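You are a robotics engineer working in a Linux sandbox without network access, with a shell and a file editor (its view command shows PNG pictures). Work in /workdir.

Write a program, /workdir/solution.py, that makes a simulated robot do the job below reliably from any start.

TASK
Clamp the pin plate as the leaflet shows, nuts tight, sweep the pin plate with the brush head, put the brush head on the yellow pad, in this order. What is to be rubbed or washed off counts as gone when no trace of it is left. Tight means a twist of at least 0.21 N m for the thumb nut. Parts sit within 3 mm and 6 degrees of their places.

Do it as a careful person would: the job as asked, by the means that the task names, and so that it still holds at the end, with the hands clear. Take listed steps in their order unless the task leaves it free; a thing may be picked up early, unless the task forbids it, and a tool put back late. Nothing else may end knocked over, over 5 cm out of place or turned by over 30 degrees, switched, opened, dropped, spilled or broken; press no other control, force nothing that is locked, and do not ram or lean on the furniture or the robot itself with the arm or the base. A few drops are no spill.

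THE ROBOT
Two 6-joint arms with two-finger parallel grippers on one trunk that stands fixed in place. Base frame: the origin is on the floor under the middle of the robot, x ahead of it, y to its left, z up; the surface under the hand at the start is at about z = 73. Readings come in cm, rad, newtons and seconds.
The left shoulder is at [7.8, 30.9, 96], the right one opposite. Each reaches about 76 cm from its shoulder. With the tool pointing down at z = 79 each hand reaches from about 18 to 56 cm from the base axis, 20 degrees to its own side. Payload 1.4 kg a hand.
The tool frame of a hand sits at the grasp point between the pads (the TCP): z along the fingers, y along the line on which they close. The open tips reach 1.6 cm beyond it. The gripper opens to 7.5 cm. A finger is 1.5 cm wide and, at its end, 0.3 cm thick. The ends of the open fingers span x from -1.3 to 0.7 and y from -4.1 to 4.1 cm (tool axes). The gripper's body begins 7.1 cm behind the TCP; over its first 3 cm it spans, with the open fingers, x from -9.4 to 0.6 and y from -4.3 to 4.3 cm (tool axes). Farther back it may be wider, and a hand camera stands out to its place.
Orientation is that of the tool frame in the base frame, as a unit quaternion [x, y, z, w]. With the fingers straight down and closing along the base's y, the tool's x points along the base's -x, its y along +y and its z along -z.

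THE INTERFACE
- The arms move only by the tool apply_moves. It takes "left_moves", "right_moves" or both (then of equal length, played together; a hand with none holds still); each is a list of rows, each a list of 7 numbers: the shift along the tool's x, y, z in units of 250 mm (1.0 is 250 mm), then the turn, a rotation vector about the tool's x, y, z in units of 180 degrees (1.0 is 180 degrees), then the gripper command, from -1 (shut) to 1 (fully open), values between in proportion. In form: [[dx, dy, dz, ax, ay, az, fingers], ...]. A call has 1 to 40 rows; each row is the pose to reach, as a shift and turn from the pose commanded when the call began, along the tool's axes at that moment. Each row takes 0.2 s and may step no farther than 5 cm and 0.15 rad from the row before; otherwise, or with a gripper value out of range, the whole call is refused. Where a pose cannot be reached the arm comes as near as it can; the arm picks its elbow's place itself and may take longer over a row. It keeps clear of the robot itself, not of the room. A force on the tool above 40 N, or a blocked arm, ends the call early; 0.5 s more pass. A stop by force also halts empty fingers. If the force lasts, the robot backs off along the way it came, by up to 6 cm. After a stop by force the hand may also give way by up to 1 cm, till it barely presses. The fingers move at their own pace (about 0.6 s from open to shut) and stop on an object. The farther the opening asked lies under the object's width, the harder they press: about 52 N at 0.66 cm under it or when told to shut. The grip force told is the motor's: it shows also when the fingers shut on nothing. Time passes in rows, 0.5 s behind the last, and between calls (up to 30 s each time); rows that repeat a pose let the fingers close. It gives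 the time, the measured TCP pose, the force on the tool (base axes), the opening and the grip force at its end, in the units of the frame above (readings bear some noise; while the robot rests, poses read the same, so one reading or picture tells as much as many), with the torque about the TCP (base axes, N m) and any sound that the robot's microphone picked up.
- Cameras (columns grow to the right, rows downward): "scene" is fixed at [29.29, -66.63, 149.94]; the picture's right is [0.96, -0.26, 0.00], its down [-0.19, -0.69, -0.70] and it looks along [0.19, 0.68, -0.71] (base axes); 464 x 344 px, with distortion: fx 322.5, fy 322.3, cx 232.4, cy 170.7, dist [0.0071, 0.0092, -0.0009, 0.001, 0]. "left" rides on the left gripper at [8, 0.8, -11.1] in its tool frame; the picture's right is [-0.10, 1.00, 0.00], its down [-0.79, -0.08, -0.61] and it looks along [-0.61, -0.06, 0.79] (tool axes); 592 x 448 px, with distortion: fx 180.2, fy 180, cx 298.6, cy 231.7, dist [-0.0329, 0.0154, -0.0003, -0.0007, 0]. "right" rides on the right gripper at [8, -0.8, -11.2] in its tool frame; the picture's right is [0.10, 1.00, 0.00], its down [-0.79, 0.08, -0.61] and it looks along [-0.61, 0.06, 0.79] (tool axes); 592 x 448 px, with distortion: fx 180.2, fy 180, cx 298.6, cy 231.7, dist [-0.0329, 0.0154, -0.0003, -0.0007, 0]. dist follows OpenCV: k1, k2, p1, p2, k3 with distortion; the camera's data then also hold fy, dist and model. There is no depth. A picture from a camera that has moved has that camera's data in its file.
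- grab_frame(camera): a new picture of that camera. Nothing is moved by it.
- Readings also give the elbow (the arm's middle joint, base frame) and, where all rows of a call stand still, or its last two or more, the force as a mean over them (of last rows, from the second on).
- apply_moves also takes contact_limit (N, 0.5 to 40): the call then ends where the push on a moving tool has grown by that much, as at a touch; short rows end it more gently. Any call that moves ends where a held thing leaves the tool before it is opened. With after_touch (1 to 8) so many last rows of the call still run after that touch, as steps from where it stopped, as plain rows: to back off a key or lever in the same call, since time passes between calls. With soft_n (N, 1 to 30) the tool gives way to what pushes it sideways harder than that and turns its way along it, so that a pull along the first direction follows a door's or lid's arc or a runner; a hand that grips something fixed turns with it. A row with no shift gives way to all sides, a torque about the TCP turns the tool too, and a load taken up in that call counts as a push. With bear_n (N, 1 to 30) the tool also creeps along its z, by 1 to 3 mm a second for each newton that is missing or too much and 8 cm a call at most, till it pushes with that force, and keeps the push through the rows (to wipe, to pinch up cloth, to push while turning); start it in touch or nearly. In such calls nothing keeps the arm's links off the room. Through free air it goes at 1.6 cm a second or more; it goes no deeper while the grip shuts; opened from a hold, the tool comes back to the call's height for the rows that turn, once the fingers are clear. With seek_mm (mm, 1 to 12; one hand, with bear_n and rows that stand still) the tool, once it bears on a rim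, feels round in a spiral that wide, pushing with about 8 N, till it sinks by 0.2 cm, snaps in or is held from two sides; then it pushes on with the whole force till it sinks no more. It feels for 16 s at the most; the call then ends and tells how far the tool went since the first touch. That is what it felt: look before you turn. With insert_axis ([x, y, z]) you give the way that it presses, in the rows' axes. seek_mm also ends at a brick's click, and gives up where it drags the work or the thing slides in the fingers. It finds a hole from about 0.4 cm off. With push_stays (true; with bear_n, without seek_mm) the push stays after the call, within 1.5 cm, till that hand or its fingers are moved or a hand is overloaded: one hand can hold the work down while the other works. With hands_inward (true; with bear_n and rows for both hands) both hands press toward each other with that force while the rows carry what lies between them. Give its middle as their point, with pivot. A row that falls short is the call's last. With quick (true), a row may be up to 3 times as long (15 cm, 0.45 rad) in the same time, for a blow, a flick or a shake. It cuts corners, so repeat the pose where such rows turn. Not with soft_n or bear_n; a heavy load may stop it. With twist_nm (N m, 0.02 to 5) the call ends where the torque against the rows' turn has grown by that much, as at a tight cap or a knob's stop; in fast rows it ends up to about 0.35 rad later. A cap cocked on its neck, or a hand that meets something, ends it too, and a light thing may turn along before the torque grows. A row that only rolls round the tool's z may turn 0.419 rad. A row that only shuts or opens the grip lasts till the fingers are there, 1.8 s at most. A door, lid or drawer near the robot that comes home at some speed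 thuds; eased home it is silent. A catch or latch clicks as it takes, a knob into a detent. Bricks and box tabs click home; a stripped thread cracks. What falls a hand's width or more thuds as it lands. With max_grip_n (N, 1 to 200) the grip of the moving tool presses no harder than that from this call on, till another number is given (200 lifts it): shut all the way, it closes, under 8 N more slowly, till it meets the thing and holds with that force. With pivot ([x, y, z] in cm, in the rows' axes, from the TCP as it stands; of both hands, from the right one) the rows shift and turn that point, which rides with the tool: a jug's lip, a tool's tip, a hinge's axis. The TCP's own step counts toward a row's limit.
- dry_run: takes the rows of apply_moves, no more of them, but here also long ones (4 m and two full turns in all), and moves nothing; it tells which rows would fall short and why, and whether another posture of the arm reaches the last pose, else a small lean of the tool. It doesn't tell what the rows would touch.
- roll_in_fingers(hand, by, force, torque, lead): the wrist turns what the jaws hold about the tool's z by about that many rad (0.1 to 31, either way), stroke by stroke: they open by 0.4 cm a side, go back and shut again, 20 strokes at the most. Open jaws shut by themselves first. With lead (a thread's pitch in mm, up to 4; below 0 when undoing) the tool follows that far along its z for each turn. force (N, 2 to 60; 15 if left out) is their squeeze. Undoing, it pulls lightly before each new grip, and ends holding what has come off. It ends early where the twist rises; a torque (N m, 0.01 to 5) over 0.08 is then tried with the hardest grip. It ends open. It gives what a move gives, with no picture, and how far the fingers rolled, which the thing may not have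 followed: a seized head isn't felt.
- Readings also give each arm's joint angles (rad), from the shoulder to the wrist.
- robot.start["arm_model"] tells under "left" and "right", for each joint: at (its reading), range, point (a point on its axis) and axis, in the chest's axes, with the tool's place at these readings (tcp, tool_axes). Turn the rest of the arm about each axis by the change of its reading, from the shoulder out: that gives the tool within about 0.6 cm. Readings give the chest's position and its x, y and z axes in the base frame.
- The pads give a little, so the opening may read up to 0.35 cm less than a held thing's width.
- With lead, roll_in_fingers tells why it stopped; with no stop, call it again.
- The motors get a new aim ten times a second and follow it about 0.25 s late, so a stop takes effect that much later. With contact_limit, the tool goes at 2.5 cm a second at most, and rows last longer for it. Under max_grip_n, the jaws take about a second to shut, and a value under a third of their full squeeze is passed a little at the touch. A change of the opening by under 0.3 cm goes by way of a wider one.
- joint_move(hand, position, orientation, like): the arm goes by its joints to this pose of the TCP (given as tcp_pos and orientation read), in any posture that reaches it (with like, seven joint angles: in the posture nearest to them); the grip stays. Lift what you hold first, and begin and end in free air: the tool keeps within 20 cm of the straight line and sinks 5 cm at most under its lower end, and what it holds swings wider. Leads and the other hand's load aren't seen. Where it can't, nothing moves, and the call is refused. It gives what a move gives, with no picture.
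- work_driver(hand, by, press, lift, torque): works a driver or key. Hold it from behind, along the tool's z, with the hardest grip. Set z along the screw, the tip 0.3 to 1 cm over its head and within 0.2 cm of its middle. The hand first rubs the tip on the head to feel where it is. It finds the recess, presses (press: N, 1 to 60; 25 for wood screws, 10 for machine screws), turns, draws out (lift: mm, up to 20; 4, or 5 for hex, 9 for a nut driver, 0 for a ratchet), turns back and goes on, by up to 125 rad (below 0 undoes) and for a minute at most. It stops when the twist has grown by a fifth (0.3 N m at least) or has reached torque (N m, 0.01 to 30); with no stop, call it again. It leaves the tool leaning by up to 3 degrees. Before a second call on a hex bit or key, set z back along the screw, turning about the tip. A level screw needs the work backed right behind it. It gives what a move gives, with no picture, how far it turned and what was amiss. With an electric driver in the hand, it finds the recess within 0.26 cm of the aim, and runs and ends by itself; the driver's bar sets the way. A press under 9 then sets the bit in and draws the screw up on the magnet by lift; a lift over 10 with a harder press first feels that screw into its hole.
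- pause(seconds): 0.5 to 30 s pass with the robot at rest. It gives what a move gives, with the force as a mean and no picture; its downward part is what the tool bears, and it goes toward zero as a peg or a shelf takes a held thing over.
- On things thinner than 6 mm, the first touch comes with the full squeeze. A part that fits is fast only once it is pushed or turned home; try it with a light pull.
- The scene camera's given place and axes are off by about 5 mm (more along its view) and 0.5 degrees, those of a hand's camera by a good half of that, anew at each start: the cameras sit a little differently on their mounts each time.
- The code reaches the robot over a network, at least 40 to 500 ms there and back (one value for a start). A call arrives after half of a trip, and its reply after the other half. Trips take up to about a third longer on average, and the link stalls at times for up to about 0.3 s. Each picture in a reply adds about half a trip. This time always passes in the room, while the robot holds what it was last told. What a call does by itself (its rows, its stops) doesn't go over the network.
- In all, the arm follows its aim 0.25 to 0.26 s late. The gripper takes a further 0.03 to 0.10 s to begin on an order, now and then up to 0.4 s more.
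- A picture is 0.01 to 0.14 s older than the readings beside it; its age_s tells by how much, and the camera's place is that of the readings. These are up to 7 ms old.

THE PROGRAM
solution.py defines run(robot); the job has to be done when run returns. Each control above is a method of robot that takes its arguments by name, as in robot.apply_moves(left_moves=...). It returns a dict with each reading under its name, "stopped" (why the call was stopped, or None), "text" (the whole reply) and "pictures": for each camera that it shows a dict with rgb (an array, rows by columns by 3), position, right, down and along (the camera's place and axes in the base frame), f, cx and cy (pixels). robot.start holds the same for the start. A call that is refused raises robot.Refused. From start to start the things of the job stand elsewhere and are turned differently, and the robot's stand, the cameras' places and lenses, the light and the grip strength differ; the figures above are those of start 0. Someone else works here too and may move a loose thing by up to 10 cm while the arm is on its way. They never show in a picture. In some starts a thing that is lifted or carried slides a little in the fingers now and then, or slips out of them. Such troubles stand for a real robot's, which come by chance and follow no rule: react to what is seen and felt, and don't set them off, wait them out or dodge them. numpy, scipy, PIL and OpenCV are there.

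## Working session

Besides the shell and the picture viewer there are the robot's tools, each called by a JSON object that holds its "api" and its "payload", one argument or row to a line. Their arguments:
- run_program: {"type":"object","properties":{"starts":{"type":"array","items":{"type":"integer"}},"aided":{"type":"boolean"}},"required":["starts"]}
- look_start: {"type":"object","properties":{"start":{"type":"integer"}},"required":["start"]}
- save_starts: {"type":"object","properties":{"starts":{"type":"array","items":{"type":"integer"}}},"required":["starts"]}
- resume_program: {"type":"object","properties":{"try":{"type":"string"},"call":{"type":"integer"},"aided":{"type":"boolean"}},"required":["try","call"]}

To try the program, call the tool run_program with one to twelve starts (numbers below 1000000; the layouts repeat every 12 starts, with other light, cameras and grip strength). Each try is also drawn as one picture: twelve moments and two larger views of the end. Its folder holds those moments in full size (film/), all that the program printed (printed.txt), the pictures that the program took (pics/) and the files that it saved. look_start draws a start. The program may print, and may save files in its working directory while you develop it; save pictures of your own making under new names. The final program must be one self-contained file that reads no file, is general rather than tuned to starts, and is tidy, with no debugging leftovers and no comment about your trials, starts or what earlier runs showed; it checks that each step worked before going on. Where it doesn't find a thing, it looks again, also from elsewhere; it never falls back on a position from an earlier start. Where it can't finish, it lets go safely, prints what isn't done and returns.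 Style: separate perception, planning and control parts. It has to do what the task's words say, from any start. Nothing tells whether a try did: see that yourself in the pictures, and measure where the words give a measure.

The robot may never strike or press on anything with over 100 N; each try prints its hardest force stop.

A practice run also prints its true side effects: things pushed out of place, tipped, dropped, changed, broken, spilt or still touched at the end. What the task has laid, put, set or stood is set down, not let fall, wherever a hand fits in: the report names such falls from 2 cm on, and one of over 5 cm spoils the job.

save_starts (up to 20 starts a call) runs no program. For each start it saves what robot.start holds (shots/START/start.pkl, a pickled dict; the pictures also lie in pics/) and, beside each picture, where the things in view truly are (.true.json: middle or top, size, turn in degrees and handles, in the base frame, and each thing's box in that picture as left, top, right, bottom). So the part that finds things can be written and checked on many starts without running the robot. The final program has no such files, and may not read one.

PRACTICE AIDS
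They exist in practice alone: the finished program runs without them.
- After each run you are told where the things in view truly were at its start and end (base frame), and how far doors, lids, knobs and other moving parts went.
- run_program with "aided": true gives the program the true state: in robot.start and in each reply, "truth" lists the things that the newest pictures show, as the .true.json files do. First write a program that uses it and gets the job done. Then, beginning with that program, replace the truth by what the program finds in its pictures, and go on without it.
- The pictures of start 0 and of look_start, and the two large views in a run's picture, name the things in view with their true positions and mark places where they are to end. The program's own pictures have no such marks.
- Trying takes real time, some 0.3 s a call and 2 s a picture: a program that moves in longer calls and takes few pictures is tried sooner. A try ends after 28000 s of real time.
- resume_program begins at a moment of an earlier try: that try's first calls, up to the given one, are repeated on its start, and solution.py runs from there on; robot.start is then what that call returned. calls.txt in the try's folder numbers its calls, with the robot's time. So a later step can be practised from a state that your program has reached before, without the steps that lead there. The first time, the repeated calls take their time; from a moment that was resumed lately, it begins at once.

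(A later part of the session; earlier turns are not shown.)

```bash
cd /workdir/dev; ls; wc -l src/*; cat mk.sh
```

```text
a.txt
b.txt
ba.py
ba2.py
base0.py
col.py
cols.pkl
db.pkl
dbg.py
det0.pkl
det1.pkl
det10.pkl
det11.pkl
det2.pkl
det3.pkl
det4.pkl
det5.pkl
det6.pkl
det7.pkl
det8.pkl
det9.pkl
e0.py
e1.py
e2.py
e3.py
e4.py
e5.py
e6.py
e7.py
ed.py
fithand.py
fitparts.py
fitshape.py
fr.py
fr2.py
kerr.py
kerr2.py
kin0.py
leaf.py
lib.py
mk.sh
phys.py
po.pkl
poses.pkl
sm.py
src
src_bak1
src_bak2
src_bak3
src_bak4
t.py
t1.py
t2.py
tdet.py
tfin.py
thand.py
tplan.py
truthdb.py
util.py
vis.py
x.py
    13 src/00_head.py
   103 src/10_geometry.py
    96 src/20_bench.py
    27 src/25_hand.py
    85 src/27_parts.py
    49 src/28_relief.py
    62 src/30_kinematics.py
   340 src/40_view.py
    77 src/42_outline.py
    97 src/44_colour.py
   232 src/46_detect.py
   161 src/50_scene.py
   160 src/55_grips.py
   312 src/60_plan.py
    58 src/62_watch.py
   200 src/70_arm.py
   476 src/80_job.py
  2548 total
#!/bin/bash
# usage: mk.sh [experiment.py [run call]]  -> builds dev/lib.py and solution.py
cd /workdir/dev
cat src/[0-9]*.py | grep -v '#D$' > lib.py
if [ -n "$1" ]; then cat src/[0-9]*.py dbg.py "$1" > ../solution.py; fi
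if [ -n "$2" ]; then python - "$2" "$3" >> ../solution.py <<'PY'
import sys,pickle,glob,zlib,base64
S=pickle.load(open(glob.glob(f'/workdir/runs/{sys.argv[1]}*')[0]+'/log.pkl','rb'))['states']
st=[s for s in S if s['calls']==int(sys.argv[2])]
if not st: sys.exit('states: '+str([(s['calls'],s['kind']) for s in S]))
print('\nSTATE=%r'%base64.b64encode(zlib.compress(pickle.dumps(st[-1]))).decode())
PY
fi
```

```bash
cd /workdir/dev; cat src/00_head.py src/10_geometry.py src/20_bench.py
```

```text
"""Clamps the pin plate as the leaflet shows, sweeps it, and puts the brush head on the pad."""

import copy
import functools
import itertools
from dataclasses import dataclass, field

import cv2
import numpy as np
from scipy.spatial import ConvexHull
from scipy.spatial.transform import Rotation
from scipy.stats import qmc

# --------------------------------------------------------------------------------------
# Geometry. Lengths are in cm, angles in rad, poses are 4 x 4 matrices (or stacks of them).
# --------------------------------------------------------------------------------------

UP = np.array([0.0, 0.0, 1.0])


def first(entry):
    return entry[0]


def unit(vector):
    vector = np.asarray(vector, float)
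    return vector / (np.linalg.norm(vector, axis=-1, keepdims=True) + 1e-12)


def length(vector):
    return np.linalg.norm(vector, axis=-1)


def shift(x=0.0, y=0.0, z=0.0):
    x, y, z = np.broadcast_arrays(x, y, z)
    pose = np.tile(np.eye(4), x.shape + (1, 1))
    pose[..., :3, 3] = np.stack([x, y, z], -1)
    return pose


def turn(axis, angle):
    """A turn about the axis "x", "y" or "z"."""
    angle = np.asarray(angle, float)
    i, j = {"x": (1, 2), "y": (2, 0), "z": (0, 1)}[axis]
    pose = np.tile(np.eye(4), angle.shape + (1, 1))
    pose[..., i, i] = pose[..., j, j] = np.cos(angle)
    pose[..., j, i] = np.sin(angle)
    pose[..., i, j] = -np.sin(angle)
    return pose


def make_pose(position, rotation):
    pose = np.eye(4)
    pose[:3, :3], pose[:3, 3] = rotation, position
    return pose


def rotation_of(vector):
    return cv2.Rodrigues(np.array(vector, float))[0]


def vector_of(rotation):
    return Rotation.from_matrix(rotation[..., :3, :3]).as_rotvec()


def vector_between(start, end):
    """The rotation vector that turns one direction into another."""
    axis = np.cross(unit(start), unit(end))
    return unit(axis) * np.arctan2(length(axis), unit(start) @ unit(end))


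def inverse(pose):
    return np.linalg.inv(pose)


def place(pose, points):
    """Points of the pose's own frame, in the outer frame."""
    return np.asarray(points, float) @ np.swapaxes(pose[..., :3, :3], -1, -2) + (
        pose[..., None, :3, 3] if np.ndim(points) > 1 else pose[..., :3, 3])


def nudged(pose, step):
    """The pose shifted by step[:3] and turned about its own origin by step[3:], in outer axes."""
    return make_pose(pose[:3, 3] + step[:3], rotation_of(step[3:]) @ pose[:3, :3])


def step_between(start, end):
    return np.r_[end[:3, 3] - start[:3, 3], vector_of(end[:3, :3] @ start[:3, :3].T)]


def straight_path(start, end, stride, swing):
    """Poses after start up to end, at most stride (cm) and swing (rad) apart."""
    step = step_between(start, end)
    count = int(np.ceil(max(length(step[:3]) / stride, length(step[3:]) / swing, 1e-9)))
    return [nudged(start, step * (k + 1) / count) for k in range(count)]


def tool_turn(heading, lean):
    """The tool with level jaws, its fingers leaning from straight down toward the heading."""
    return turn("z", heading) @ turn("y", np.pi - np.asarray(lean, float))


def wrapped(angle):
    return (angle + np.pi) % (2 * np.pi) - np.pi


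def ring(radius, z, count=24):
    angle = np.arange(count) * 2 * np.pi / count
    return np.c_[radius * np.cos(angle), radius * np.sin(angle), np.full(count, float(z))]


def corners(*ranges):
    """Every combination of one value from each range."""
    return np.array(list(itertools.product(*ranges)), float)


# --------------------------------------------------------------------------------------
# What the workplace looks like. The bench frame has its origin on the table under the
# middle of the fixture base, x away from the robot and y along the base.
# --------------------------------------------------------------------------------------

COLOURS = {
    "mat": (62, 98, 108), "wood": (160, 128, 88), "steel": (140, 143, 142), "shade": (70, 78, 78),
    "white": (200, 202, 190), "pad": (200, 170, 30), "sheet": (48, 100, 68), "hole": (50, 50, 50),
    "ring": (190, 160, 70), "floor": (100, 98, 105), "tray": (70, 70, 72),
}
TABLE_HEIGHT = 73.0
MAT_TOP, BASE_TOP, RACK_TOP = 0.8, 3.8, 2.1
BUTTON_HOLES = [(1.5, 5.8), (-1.5, -5.8)]
PIN_HOLES = [(-1.5, 5.8), (1.5, -5.8)]
STOP_HOLES = [(3.9, 2.8), (3.9, -2.8)]
HEEL_HOLES = [(0.0, 13.4), (0.0, -13.4)]
STUDS = [(0.0, 10.2), (0.0, -10.2)]
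STUD_RADIUS, STUD_TOP = 0.4, 10.2
LEAFLET_WIDTH, TRAY_TOP = 42.0, 3.0
WASHER_STANDS, STAND_RADIUS, STAND_TOP = [(-9.9, -21.0), (-9.9, -26.5)], 0.65, 1.6


@dataclass
class Patch:
    """A level rectangle (half: its two half sizes) or disc (half: its radius) of one colour."""
    colour: str
    around: str
    centre: tuple
    half: object
    top: float
    block: bool = False

    def covers(self, xy):
        offset = np.asarray(xy)[..., :2] - self.centre
        return length(offset) < self.half if np.isscalar(self.half) else (np.abs(offset) < self.half).all(-1)

    def rim(self):
        """Points on the rim and its outward normals there."""
        if np.isscalar(self.half):
            outward = ring(1.0, 0.0, 12)
            return (*self.centre, self.top) + self.half * outward, outward
        points, normals = [], []
        for axis, sign in itertools.product((0, 1), (-1, 1)):
            count = int(np.clip(2 * self.half[1 - axis] / 0.9, 0, 60))
            side = np.zeros((count, 3))
            side[:, axis] = sign * self.half[axis]
            side[:, 1 - axis] = np.linspace(-1, 1, count + 2)[1:-1] * self.half[1 - axis]
            points.append(side + (*self.centre, self.top))
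            normals.append(np.tile(sign * np.eye(3)[axis], (count, 1)))
        return np.vstack(points), np.vstack(normals)


TABLE = Patch("wood", "floor", (17.6, 0.0), (40.0, 70.0), 0.0)
SHEET = Patch("sheet", "wood", (9.45, -12.5), (10.0, 19.95), 0.0)
MAT = Patch("mat", "wood", (-2.53, 0.0), (15.97, 42.02), MAT_TOP - 0.1)
PAD = Patch("pad", "mat", (9.0, 34.5), (3.85, 5.1), MAT_TOP)
BASE = Patch("steel", "mat", (0.0, 0.0), (8.0, 15.2), BASE_TOP, True)
RACKS = [Patch("white", "mat", (-2.5, 29.0), (4.3, 7.3), RACK_TOP, True),
         Patch("white", "mat", (1.7, -23.5), (1.6, 4.1), RACK_TOP, True)]
RACK_HOLES = [(-2.5 + x, 29.0 + y) for x in (-3, 3) for y in (-6, 0, 6)]
POST_RACK_HOLES = [(1.7, -21.0), (1.7, -26.0)]
PATCHES = [
    TABLE, SHEET, MAT, PAD, Patch("white", "mat", (-17.3, 0.0), (0.75, 5.55), MAT_TOP), BASE, *RACKS,
    *[Patch("hole", "steel", (x, 0.0), (0.2, 14.5), BASE_TOP) for x in (-6, -3, 3, 6)],
    *[Patch("ring", "steel", xy, 0.93, BASE_TOP) for xy in PIN_HOLES],
    *[Patch("hole", "steel", xy, 0.34, BASE_TOP) for xy in BUTTON_HOLES + STOP_HOLES],
    *[Patch("hole", "steel", xy, 0.45, BASE_TOP) for xy in HEEL_HOLES],
    *[Patch("hole", "white", xy, 0.38, RACK_TOP) for xy in RACK_HOLES],
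    *[Patch("hole", "white", xy, 0.46, RACK_TOP) for xy in POST_RACK_HOLES],
]
BLOCKS = [patch for patch in PATCHES if patch.block]


def patch_at(xy):
    """Index of the uppermost patch at each place."""
    index = np.zeros(np.shape(xy)[:-1], int)
    for k, patch in enumerate(PATCHES):
        index[patch.covers(xy)] = k
    return index


def bench_edges():
    """Edge points, outward normals, the colours inside and outside, and which edges top a wall."""
    rows = []
    for k, patch in enumerate(PATCHES):
        points, normals = patch.rim()
        keep = (patch_at(points - 0.1 * normals) == k) & ((patch is not TABLE) | (normals[:, 0] < 0))
        beyond = patch_at(points + 0.1 * normals)
        for point, normal, other in zip(points[keep], normals[keep], beyond[keep]):
            around = PATCHES[other].colour if PATCHES[other] is SHEET else patch.around
            rows.append((point, normal, COLOURS[patch.colour], COLOURS[around], patch.block))
    return [np.array(column) for column in zip(*rows)]


BENCH_EDGES = bench_edges()
```

```bash
cd /workdir/dev; cat src/25_hand.py src/27_parts.py src/28_relief.py src/30_kinematics.py
```

```text
# The hand, as convex pieces in the tool frame. A finger is given by its cross sections,
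# each as z, the range in x, and the range in y counted from its pad.
FULL_OPENING = 7.5
FINGERTIP = 1.6
CAMERA_MOUNT = {
    "left": make_pose((8.0, 0.8, -11.11), rotation_of(np.radians((-28.45, -31.40, 91.77)))),
    "right": make_pose((8.0, -0.8, -11.11), rotation_of(np.radians((-30.53, -27.76, 81.10)))),
}
FINGER_OUTLINE = [(1.57, (-0.59, 0.59), (0, 0.29)), (-0.41, (-2.17, 0.35), (0, 0.76)),
                  (-5.13, (-6.97, 0.75), (0.43, 2.24))]
FINGER_SOLID = [(FINGERTIP, (-0.65, 0.7), (0, 0.32)), (-0.4, (-2.2, 0.7), (0, 0.75)),
                (-7.1, (-9.2, 0.8), (0, 2.8))]
HAND_BODY = [corners((-9.4, 0.8), (-5.0, 5.0), (-10.1, -7.1)),
             corners((-7.5, -1.3), (-3.1, 3.1), (-21.0, -10.1)),
             corners((-1.3, 9.0), (-1.6, 1.6), (-14.0, -11.6)),
             place(shift(8.0, 0.0, -11.1) @ turn("y", -0.66), corners((-2.2, 2.2), (-3.1, 3.1), (-2.8, 0.2)))]


def finger_pieces(opening, sections=FINGER_SOLID):
    levels = [corners(xs, np.add(ys, opening / 2), [z]) for z, xs, ys in sections]
    return [np.vstack(pair) * (1, sign, 1) for sign in (-1, 1) for pair in zip(levels, levels[1:])]


def hand_pieces(opening):
    return finger_pieces(opening) + HAND_BODY


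def cone(low, high, lower, upper=None):
    return np.vstack([ring(lower, low), ring(upper or lower, high)])


def turned(*segments):
    """Convex pieces of a round part from (low, high, radius[, upper radius]), centred on its length."""
    return [cone(*segment) - UP * segments[-1][1] / 2 for segment in segments]


def slab(long, wide, thick):
    return [corners((-long / 2, long / 2), (-wide / 2, wide / 2), (-thick / 2, thick / 2))]


@dataclass(eq=False)
class Kind:
    """A sort of part. Its frame lies in its middle, with z up as it is fitted and x along a slab.

    tints gives each piece its colour, handle numbers the piece by which it is held, and
    reversible is true where it may be fitted upside down.
    """
    name: str
    count: int
    tints: list
    pieces: list
    handle: int = 0
    round: bool = True
    reversible: bool = False
    mass: float = 0.03

    def __post_init__(self):
        self.tints = self.tints * (len(self.pieces) // len(self.tints))
        self.vertices = np.vstack(self.pieces)
        self.half = self.vertices.max(0)
        self.width = np.ptp(self.pieces[self.handle][:, 1])
        self.radius = length(self.vertices).max()
        self.rim = np.vstack([(piece[:, None] + piece)[np.triu_indices(8)] / 2 if len(piece) == 8 else piece[::2]
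                              for piece in self.pieces] + [self.half * UP, -self.half * UP])
        self.planes = [ConvexHull(piece).equations for piece in self.pieces]
        cloud = (qmc.Halton(3, scramble=False).random(6000) * 2 - 1) * self.half
        self.filling = {tint: cloud[self.contains(cloud, tint)][:100] for tint in self.tints}

    def contains(self, points, tint=None):
        """Which points lie inside the part, or inside its pieces of one tint."""
        return np.any([(points @ planes[:, :3].T + planes[:, 3]).max(1) < 0
                       for planes, own in zip(self.planes, self.tints) if tint in (None, own)], 0)

    def solid(self, pose):
        return [place(pose, piece) for piece in self.pieces]


STEM = 1.25
PEG = ((0, 0.25, 0.2, 0.37), (0.25, STEM, 0.37))
BUTTON = Kind("rest button", 2, ["black"], turned(*PEG, (STEM, 2.4, 0.68)), 2)
PIN = Kind("locating pin", 2, ["brass"], turned(*PEG, (STEM, 2.4, 0.68), (2.4, 3.07, 0.38), (3.07, 3.6, 0.38, 0.15)), 2)
STOP = Kind("stop pin", 2, ["red"], turned(*PEG, (STEM, 3.52, 0.92), (3.52, 3.9, 0.92, 0.73)), 2)
POST = Kind("heel post", 2, ["black"], turned((0, 0.27, 0.31, 0.48), (0.27, STEM, 0.48), (STEM, 4.2, 1.07),
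                                              (4.2, 4.7, 0.39), (4.7, 5.0, 0.39, 0.21)), 2)
SLEEVE = Kind("buffer sleeve", 2, ["green"], turned((0, 2.6, 0.88)), reversible=True)
PLATE = Kind("pin plate", 1, ["slate"], slab(16.0, 5.6, 1.8), round=False, mass=0.4)
STRAP = Kind("strap clamp", 2, ["blue"], slab(7.8, 2.3, 1.2), round=False, reversible=True)
WASHER = Kind("thick washer", 2, ["bright"], turned((0, 0.5, 1.12)), reversible=True)
NUT = Kind("thumb nut", 2, ["brass"], turned((0, 0.9, 0.92), (0.9, 1.6, 1.43)), 1)
BRUSH = Kind("brush head", 1, ["grey", "grey", "collar", "orange", "orange"],
             [corners((-3.1, 3.1), (-1.42, 1.42), (-4.5, 0.0)), cone(0.7, 4.5, 1.35), cone(0.0, 0.7, 1.45),
              corners((-3.5, -3.1), (-1.8, 1.8), (-3.78, 0.25)), corners((3.1, 3.5), (-1.8, 1.8), (-3.78, 0.25))],
             1, round=False, mass=0.1)
KINDS = [BRUSH, PLATE, STRAP, STOP, SLEEVE, POST, NUT, PIN, BUTTON, WASHER]
SOCKETS = {POST: POST_RACK_HOLES + HEEL_HOLES, **dict.fromkeys((BUTTON, PIN, STOP), RACK_HOLES + BUTTON_HOLES + PIN_HOLES + STOP_HOLES)}
PLATE_TOP = BASE_TOP + 2.95
STRAP_STUD_HOLE, STRAP_HEEL_HOLE = (-0.6, 0.0), (2.6, 0.0)


@dataclass(eq=False)
class Part:
    """One part. It is confirmed once it has been doubted and then found again at the same place."""
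    kind: Kind
    pose: np.ndarray
    fitted: bool = False
    confirmed: bool = False

    @property
    def solid(self):
        return self.kind.solid(self.pose)


class Relief:
    """The height of the topmost surface at each place of the bench."""

    CELL = 0.125
    LOW, HIGH = np.array([-32.0, -70.0]), np.array([48.0, 70.0])
    PLACES = np.stack(np.meshgrid(np.arange(LOW[0], HIGH[0], CELL), np.arange(LOW[1], HIGH[1], CELL), indexing="ij"), -1)

    def __init__(self, heights):
        self.heights, self.wider = heights.astype(np.float32), {}

    @classmethod
    def cells(cls, points):
        index = np.rint((points[..., :2] - cls.LOW) / cls.CELL).astype(int)
        return tuple(np.clip(index[..., k], 0, cls.PLACES.shape[k] - 1) for k in (0, 1))

    def at(self, points):
        return self.heights[self.cells(np.asarray(points))]

    def covered_with(self, pieces):
        relief = Relief(self.heights)
        for piece in pieces:
            window = tuple(slice(cells.min(), cells.max() + 1) for cells in self.cells(piece))
            planes = ConvexHull(piece).equations
            rise = np.where(np.abs(planes[:, 2]) < 1e-6, 1e-6, planes[:, 2])
            limits = -(self.PLACES[window] @ planes[:, :2].T + planes[:, 3]) / rise
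            top, bottom = limits[..., rise > 0].min(-1), limits[..., rise < 0].max(-1)
            relief.heights[window] = np.maximum(relief.heights[window], np.where(top > bottom, top, -np.inf))
        return relief

    def widened(self, margin):
        if margin not in self.wider:
            width = 2 * int(round(margin / self.CELL)) + 1
            disc = cv2.getStructuringElement(cv2.MORPH_ELLIPSE, (width, width))
            self.wider[margin] = Relief(cv2.dilate(self.heights, disc))
        return self.wider[margin]

    def gap(self, poses, points):
        """How high above the relief the points of a body stay, at each of its poses."""
        placed = place(poses, points)
        return (placed[..., 2] - self.at(placed)).min(-1)


PATCH_MAP = patch_at(Relief.PLACES)
FLOOR = Relief(np.array([MAT_TOP if patch is MAT else patch.top for patch in PATCHES])[PATCH_MAP]).covered_with(
    [cone(0, STAND_TOP, STAND_RADIUS) + (*xy, 0) for xy in WASHER_STANDS])
NOTHING = Relief(np.full(PATCH_MAP.shape, -20.0))
STUD_SOLIDS = [cone(BASE_TOP, STUD_TOP, STUD_RADIUS) + (*xy, 0) for xy in STUDS]


# --------------------------------------------------------------------------------------
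# The arm's geometry: both arms in one convention, in the robot's base frame.
# --------------------------------------------------------------------------------------

SIDES = ("left", "right")
ARM_FOOT = {"left": (6.0, 30.0, 96.0), "right": (6.0, -30.0, 96.0)}
ARM_LINKS = [("z", (0, 0, 0)), ("y", (2.0, 0, 0)), ("y", (0, 0, 26.4)), ("y", (-6.0, 0, 24.5)),
             ("x", (0, 0, 7.4)), ("z", (0, 0, 0))]
WRIST_TO_TCP = np.array([4.4, 0.0, 16.63])
JOINT_LOW = np.array([-1.6, -1.53, 0.42, -1.53, -1.53, -2.05])
JOINT_HIGH = np.array([1.6, 2.05, 3.05, 1.53, 1.53, 2.05])


def joint_frames(side, joints):
    """The frames of the six joints, followed by that of the tool."""
    frames = [shift(*ARM_FOOT[side])]
    for k, (axis, offset) in enumerate(ARM_LINKS):
        frames.append(frames[-1] @ shift(*offset) @ turn(axis, joints[..., k]))
    return frames[1:] + [frames[-1] @ shift(*WRIST_TO_TCP)]


def joints_for(side, tool):
    """Joint angles for tool poses. The arm is stretched toward a pose that lies too far."""
    wrist = tool[..., :3, 3] - tool[..., :3, :3] @ WRIST_TO_TCP - ARM_FOOT[side]
    heading = np.arctan2(wrist[..., 1], wrist[..., 0])
    local = turn("z", -heading) @ tool
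    pitch = np.arctan2(local[..., 0, 2], local[..., 2, 2]) % (2 * np.pi)
    yaw = -np.arcsin(np.clip(local[..., 1, 2], -1, 1))
    roll = np.arctan2(local[..., 1, 0], local[..., 1, 1])
    (out, _, _), (_, _, upper), (back, _, ahead), (_, _, short) = (link[1] for link in ARM_LINKS[1:5])
    fore = np.hypot(back, ahead)
    u = length(wrist[..., :2]) - out - short * np.sin(pitch)
    v = wrist[..., 2] - short * np.cos(pitch)
    cosine = (u * u + v * v - upper ** 2 - fore ** 2) / (2 * upper * fore)
    bend = np.arccos(np.clip(cosine, -1, 1))
    shoulder = np.arctan2(u, v) - np.arctan2(fore * np.sin(bend), upper + fore * np.cos(bend))
    elbow = bend + np.arctan2(-back, ahead)
    return np.stack([heading, shoulder, elbow, pitch - shoulder - elbow, yaw, roll], -1)


def slack_of(joints):
    """By how much (rad) joint angles stay inside their ranges."""
    return np.minimum(joints - JOINT_LOW, JOINT_HIGH - joints).min(-1)


def joint_axes(frames):
    """Directions of the joints' axes and points on them."""
    axes = [frame[..., :3, "xyz".index(link[0])] for frame, link in zip(frames, ARM_LINKS)]
    return np.stack(axes, -2), np.stack([frame[..., :3, 3] for frame in frames[:6]], -2)


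def gravity_torques(frames, load):
    """Torques (N m) that the arm's weight and a load (kg) at the TCP put on the joints."""
    axes, points = joint_axes(frames)
    _, shoulder, elbow, wrist, hand, _ = np.moveaxis(points, -2, 0)
    masses = [(1.3, (shoulder + elbow) / 2, 2), (1.2, (elbow + wrist) / 2, 3), (0.4, hand, 4),
              (0.9, place(frames[6], (-4.4, 0, -10)), 6), (load, frames[6][..., :3, 3], 6)]
    sideways = np.cross(axes, UP)
    return sum(0.0981 * mass * ((centre[..., None, :] - points) * sideways).sum(-1) * (np.arange(6) < carriers)
               for mass, centre, carriers in masses)
```

```bash
cd /workdir/dev; cat src/55_grips.py; cat src/62_watch.py
```

```text
# --------------------------------------------------------------------------------------
# Planning: ways to hold a part, and what it costs to use them at a place.
# --------------------------------------------------------------------------------------

PINCH = np.array([0.0, 0.0, 0.95])
PAD_EDGES = ConvexHull([(-0.59, 1.57), (0.59, 1.57), (0.33, -0.6), (-2.3, -0.6)]).equations
JAW_PLAY = 1.1
LEAST_SLACK = 0.05


def surface_points(piece, spacing):
    """Points all over a piece that is given by eight corners."""
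    cube = piece.reshape(2, 2, 2, 3)
    counts = [int(np.ceil(length(np.diff(cube, axis=axis)).max() / spacing)) + 1 for axis in range(3)]
    weights = [np.linspace((1, 0), (0, 1), count) for count in counts]
    outer = np.ones(counts, bool)
    outer[1:-1, 1:-1, 1:-1] = False
    return np.einsum("ia,jb,kc,abcd->ijkd", *weights, cube)[outer]


@functools.cache
def hand_points(opening):
    """Points on the fingertips, on the rest of the fingers, and on the hand's body."""
    fingers = finger_pieces(opening)
    return [np.vstack([surface_points(piece, spacing) for piece in pieces])
            for pieces, spacing in ((fingers[::2], 0.4), (fingers[1::2], 0.8), (HAND_BODY, 1.6))]


def handles_of(kind):
    """Where a part can be held: frames whose y the jaws shut along, width, and the face's half sizes."""
    piece = kind.pieces[kind.handle]
    middle, half = shift(*piece.mean(0)), np.ptp(piece, axis=0) / 2
    if kind.round:
        return [(middle[None], kind.width, (0.0, half[2]))]
    sides = turn("z", [0, np.pi])
    if kind is not BRUSH:
        return [(sides, kind.width, half[::2])]
    shoulders = np.concatenate([shift(x, 0, -2.125) @ turn("x", np.pi / 2) @ sides for x in (-2.3, 2.3)])
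    return [(middle @ turn("z", np.arange(12) * np.pi / 6), kind.width, (0.0, half[2])), (shoulders, 4.75, (0.8, 1.42))]


def pad_contact(tool, face):
    """How many points of a part's face lie well within the pads."""
    within = -(place(inverse(tool), face)[:, ::2] @ PAD_EDGES[:, :2].T + PAD_EDGES[:, 2]).max(1)
    return np.clip(within / 0.25, 0, 1).sum()


def keeps_off(kind, tool, width):
    """Whether the hand touches a part nowhere but with its pads."""
    points = place(tool, np.vstack(hand_points(width + 0.3))[::3])
    points = points[(np.abs(points) < kind.half).all(1)]
    return not (len(points) and kind.contains(points).any())


def grips_on(kind, frames, width, half):
    """Tool poses in a part's frame that hold it by a handle, with their costs and the width."""
    offsets = {PLATE: (-0.6, 0, 0.6), STRAP: np.linspace(-2.4, 2.4, 5), BRUSH: (0,)}.get(kind, (-0.45, -0.33, -0.18, 0, 0.18, 0.33, 0.45))
    heights = np.linspace(-1, 1, 11 if kind.round else 7) * (half[1] + 0.3)
    offset, height, pitch = corners(offsets, heights, np.radians(np.arange(-180, 180, 5))).T
    tools = shift(offset, 0, height) @ tool_turn(0, pitch) @ shift(*-PINCH)
    face = corners(np.linspace(-half[0], half[0], int(half[0] / 0.08) + 1), [0], np.arange(0.025 - half[1], half[1], 0.05))
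    contact = np.array([pad_contact(tool, face) for tool in tools])
    contact = np.minimum(contact / min(contact.max(), 300 if half[0] else 36 if kind is BRUSH else 26), 1)
    costs = 4 * (1 - contact) + np.abs(offset) * (0.25 if kind is STRAP else 1.0) + 0.3 * np.abs(height) * (kind is BRUSH)
    tools = (frames[:, None] @ tools[contact > 0.3]).reshape(-1, 4, 4)
    usable = [kind.round or keeps_off(kind, tool, width) for tool in tools]
    return tools[usable], np.tile(costs[contact > 0.3], len(frames))[usable], np.full(sum(usable), width)


@functools.cache
def grips_for(kind):
    return [np.concatenate(column) for column in zip(*[grips_on(kind, *handle) for handle in handles_of(kind)])]


def symmetries(kind):
    """The turns that leave a part as it was."""
    turns = turn("z", np.arange(24) * np.pi / 12 if kind.round else [0] if kind is STRAP else [0, np.pi])
    return np.concatenate([turns, turn("x", np.pi) @ turns]) if kind.reversible else turns


def reach_costs(model, tools, rise):
    """What it costs an arm to take up tool poses and to move straight up from them. A stretched arm is unsteady."""
    costs = np.zeros(len(tools))
    for height in (0.0, rise):
        joints = model.joints_at(shift(z=height) @ tools, rounds=0)
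        slack, stretch = slack_of(joints), np.maximum(1 - (joints[:, 2] - JOINT_LOW[2]) / 0.3, 0)
        strain = 1.2 * np.maximum(1 - slack / 0.3, 0) ** 2 + 2 * stretch ** 2 + 0.08 * joints[:, 5] ** 2
        costs += np.where(slack > LEAST_SLACK, strain, np.inf)
    return costs


def crowding_costs(tools, obstacles, width, opening):
    """What it costs to have the hand, shut to a width or open, at tool poses among obstacles."""
    tips, shanks, body = hand_points(opening)
    tips = np.vstack([tips, hand_points(width)[0]])
    tests = [(body, 1.0, 0.3, np.inf), (tips, 0.125, 0.02, np.inf), (shanks, 0.375, 0.15, np.inf), (tips, 0.125, 0.1, 1.0),
             (tips, 0.25, 0.2, 1.5), (tips, 0.5, 0.2, 1.0), (tips, 0.875, 0.3, 0.5),
             (shanks, 0.875, 0.6, 1.0), (body, 1.5, 1.0, 1.0)]
    costs = np.zeros(len(tools))
    for points, margin, headroom, price in tests:
        live = np.flatnonzero(np.isfinite(costs))
        costs[live[obstacles.widened(margin).gap(tools[live], points) < headroom]] += price
    return costs


class Site:
    """A place where a part rests, with the cost of holding it there for each arm and grip.

    depth is how far the part slides straight down into the place, and sway how far it is moved to
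    either side along y there. The costs leave out what stands around until check has been called
    for a grip.
    """

    def __init__(self, kind, pose, depth, obstacles, models, price=0.0, sway=0.0):
        self.kind, self.pose, self.depth, self.obstacles = kind, pose, depth, obstacles
        self.poses = pose @ symmetries(kind)
        self.grips, grip_costs, self.widths = grips_for(kind)
        self.checked = np.zeros(len(self.grips), bool)

        downward = -self.grips[:, :3, 2] @ self.poses[:, 2, :3].T
        grip, posed = np.nonzero(downward > 0.45)
        clear = FLOOR.gap(self.poses[posed] @ self.grips[grip], np.vstack(hand_pieces(kind.width + JAW_PLAY))) > 0.02
        self.grip, self.posed = grip[clear], posed[clear]
        tools = self.poses[self.posed] @ self.grips[self.grip]
        self.options = price + grip_costs[self.grip] / 2 + 3 * (1 + tools[:, 2, 2]) + 0.6 * sway * tools[:, 0, 1] ** 2
        self.options = self.options + [np.max([reach_costs(model, shift(y=y) @ tools, depth + 1.5) for y in {-sway, sway}], 0)
                                       for model in models]
        self.sum_up()

    def sum_up(self):
        live = np.isfinite(self.options).any(0)
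        self.options, self.grip, self.posed = self.options[:, live], self.grip[live], self.posed[live]
        self.costs = np.full((len(self.options), len(self.grips)), np.inf, np.float32)
        for costs, options in zip(self.costs, self.options):
            np.minimum.at(costs, self.grip, options)

    def check(self, grips):
        fresh = np.isin(self.grip, grips) & ~self.checked[self.grip]
        self.checked[grips] = True
        if fresh.any():
            itself = NOTHING.covered_with(self.kind.solid(self.pose)).widened(0.25)
            for width in np.unique(self.widths):
                rows = np.flatnonzero(fresh & (self.widths[self.grip] == width))
                tools = self.poses[self.posed[rows]] @ self.grips[self.grip[rows]]
                touching = itself.gap(tools, np.vstack(hand_points(width + JAW_PLAY))) < 0.1
                self.options[:, rows] += np.where(touching, np.inf, crowding_costs(tools, self.obstacles, width, width + JAW_PLAY))
            self.sum_up()

    def only(self, arm, grip):
        """The same site for a part that is already held."""
        site = copy.copy(self)
        site.options = np.where((np.arange(len(self.options)) == arm)[:, None] & (self.grip == grip), self.options, np.inf)
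        site.sum_up()
        return site

    def best_pose(self, arm, grip):
        """Which of the part's equal poses suits a grip best."""
        return self.poses[self.posed[np.where(self.grip == grip, self.options[arm], np.inf).argmin()]]


# --------------------------------------------------------------------------------------
# Planning: where the free hand can watch the working one from.
# --------------------------------------------------------------------------------------

# Balls that cover an arm: shares of the way along its links, and places in the tool frame with radii.
LINK_BALLS = np.array([np.interp(np.arange(0, 3.01, 0.25), range(4), corner) for corner in np.eye(4)]).T
HAND_BALLS = np.array([(-4.4, 0, -15, 4.8), (8, 0, -12, 4), (3, 0, -12.5, 2.8), (-0.5, 2.2, 0, 2.6), (-0.5, -2.2, 0, 2.6),
                       *[(x, y, -8, 4) for x in (-7, -2) for y in (-2.5, 2.5)], (-2.5, 2.5, -4, 3.8), (-2.5, -2.5, -4, 3.8)])
BALL_RADII = np.r_[np.full(len(LINK_BALLS), 5.5), HAND_BALLS[:, 3]]


def arm_balls(model, joints):
    frames = model.frames(joints)
    links = LINK_BALLS @ np.stack([frame[..., :3, 3] for frame in frames[1:5]], -2)
    return np.concatenate([links, place(frames[6], HAND_BALLS[:, :3])], -2)


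def arm_gaps(model, joints, balls):
    """How far an arm stays from the other one's balls, at each set of joint angles."""
    own = arm_balls(model, joints)
    apart = length(own[:, :, None] - balls.reshape(-1, 3)) - BALL_RADII[:, None] - np.tile(BALL_RADII, len(balls))
    return apart.min((1, 2))


def watching_poses(model, lens, spot, blind, obstacles):
    """Tool poses from which a camera sees a spot from the side, with how well it sees along the blind direction."""
    distance, bearing, height, swing, lean = corners((17, 21, 25, 30), np.radians(np.arange(0, 360, 15)), (3, 6, 10, 14),
                                                     np.radians((-40, -20, 0, 20, 40)), np.radians((10, 25, 40, 55))).T
    eyes = spot + np.c_[distance * np.cos(bearing), distance * np.sin(bearing), height]
    turns = tool_turn(bearing + np.pi + swing, lean)
    tools = shift(*(eyes - place(turns, model.mount()[:3, 3])).T) @ turns
    tools = tools[slack_of(model.joints_at(tools, rounds=0)) > 0.15]
    tools = tools[obstacles.widened(1.5).gap(tools, np.vstack(hand_points(FULL_OPENING))[::5]) > HEADROOM]
    local = place(inverse(tools @ model.mount()), np.array([spot, spot + blind]))
    pixels, moved = np.moveaxis(local[..., :2] / local[..., 2:] * lens.focal + lens.centre, 1, 0)
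    inside = ((pixels > 45) & (pixels < lens.size - 45)).all(1)
    free = lens.sample(cv2.dilate(lens.covered, np.ones((41, 41), np.uint8)), pixels, cv2.INTER_NEAREST) == 0
    return tools[inside & free], length(moved - pixels)[inside & free]


def watching_way(model, start, lens, part, hand, blind, balls, obstacles):
    """A way for the free hand to where it best sees a held part past the hand's pieces, or None."""
    tools, sharpness = watching_poses(model, lens, part.pose[:3, 3], blind, obstacles)
    roomy = arm_gaps(model, model.joints_at(tools, rounds=0), balls) > 3
    view, ranked = copy.copy(lens), []
    for tool in tools[roomy][np.argsort(-sharpness[roomy])[:800:2]]:
        view.pose = tool @ model.mount()
        points, normals = silhouette(view, part.solid, 1.0)
        seen = view.shows(points, lens.covered | view.mask(hand, 1))
        ranked.append((np.sum((view.gradients(points[seen], normals[seen]) @ blind) ** 2), tool))
    for _, tool in sorted(ranked, key=first, reverse=True)[:12]:
        note("   watch", round(_), len(ranked), (tool @ model.mount())[:3, 3].round())  #D
        legs = route(model, start, tool, np.vstack(hand_points(FULL_OPENING)), obstacles)
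        if legs and arm_gaps(model, np.vstack(legs), balls).min() > 2:
            return legs
    return None
```

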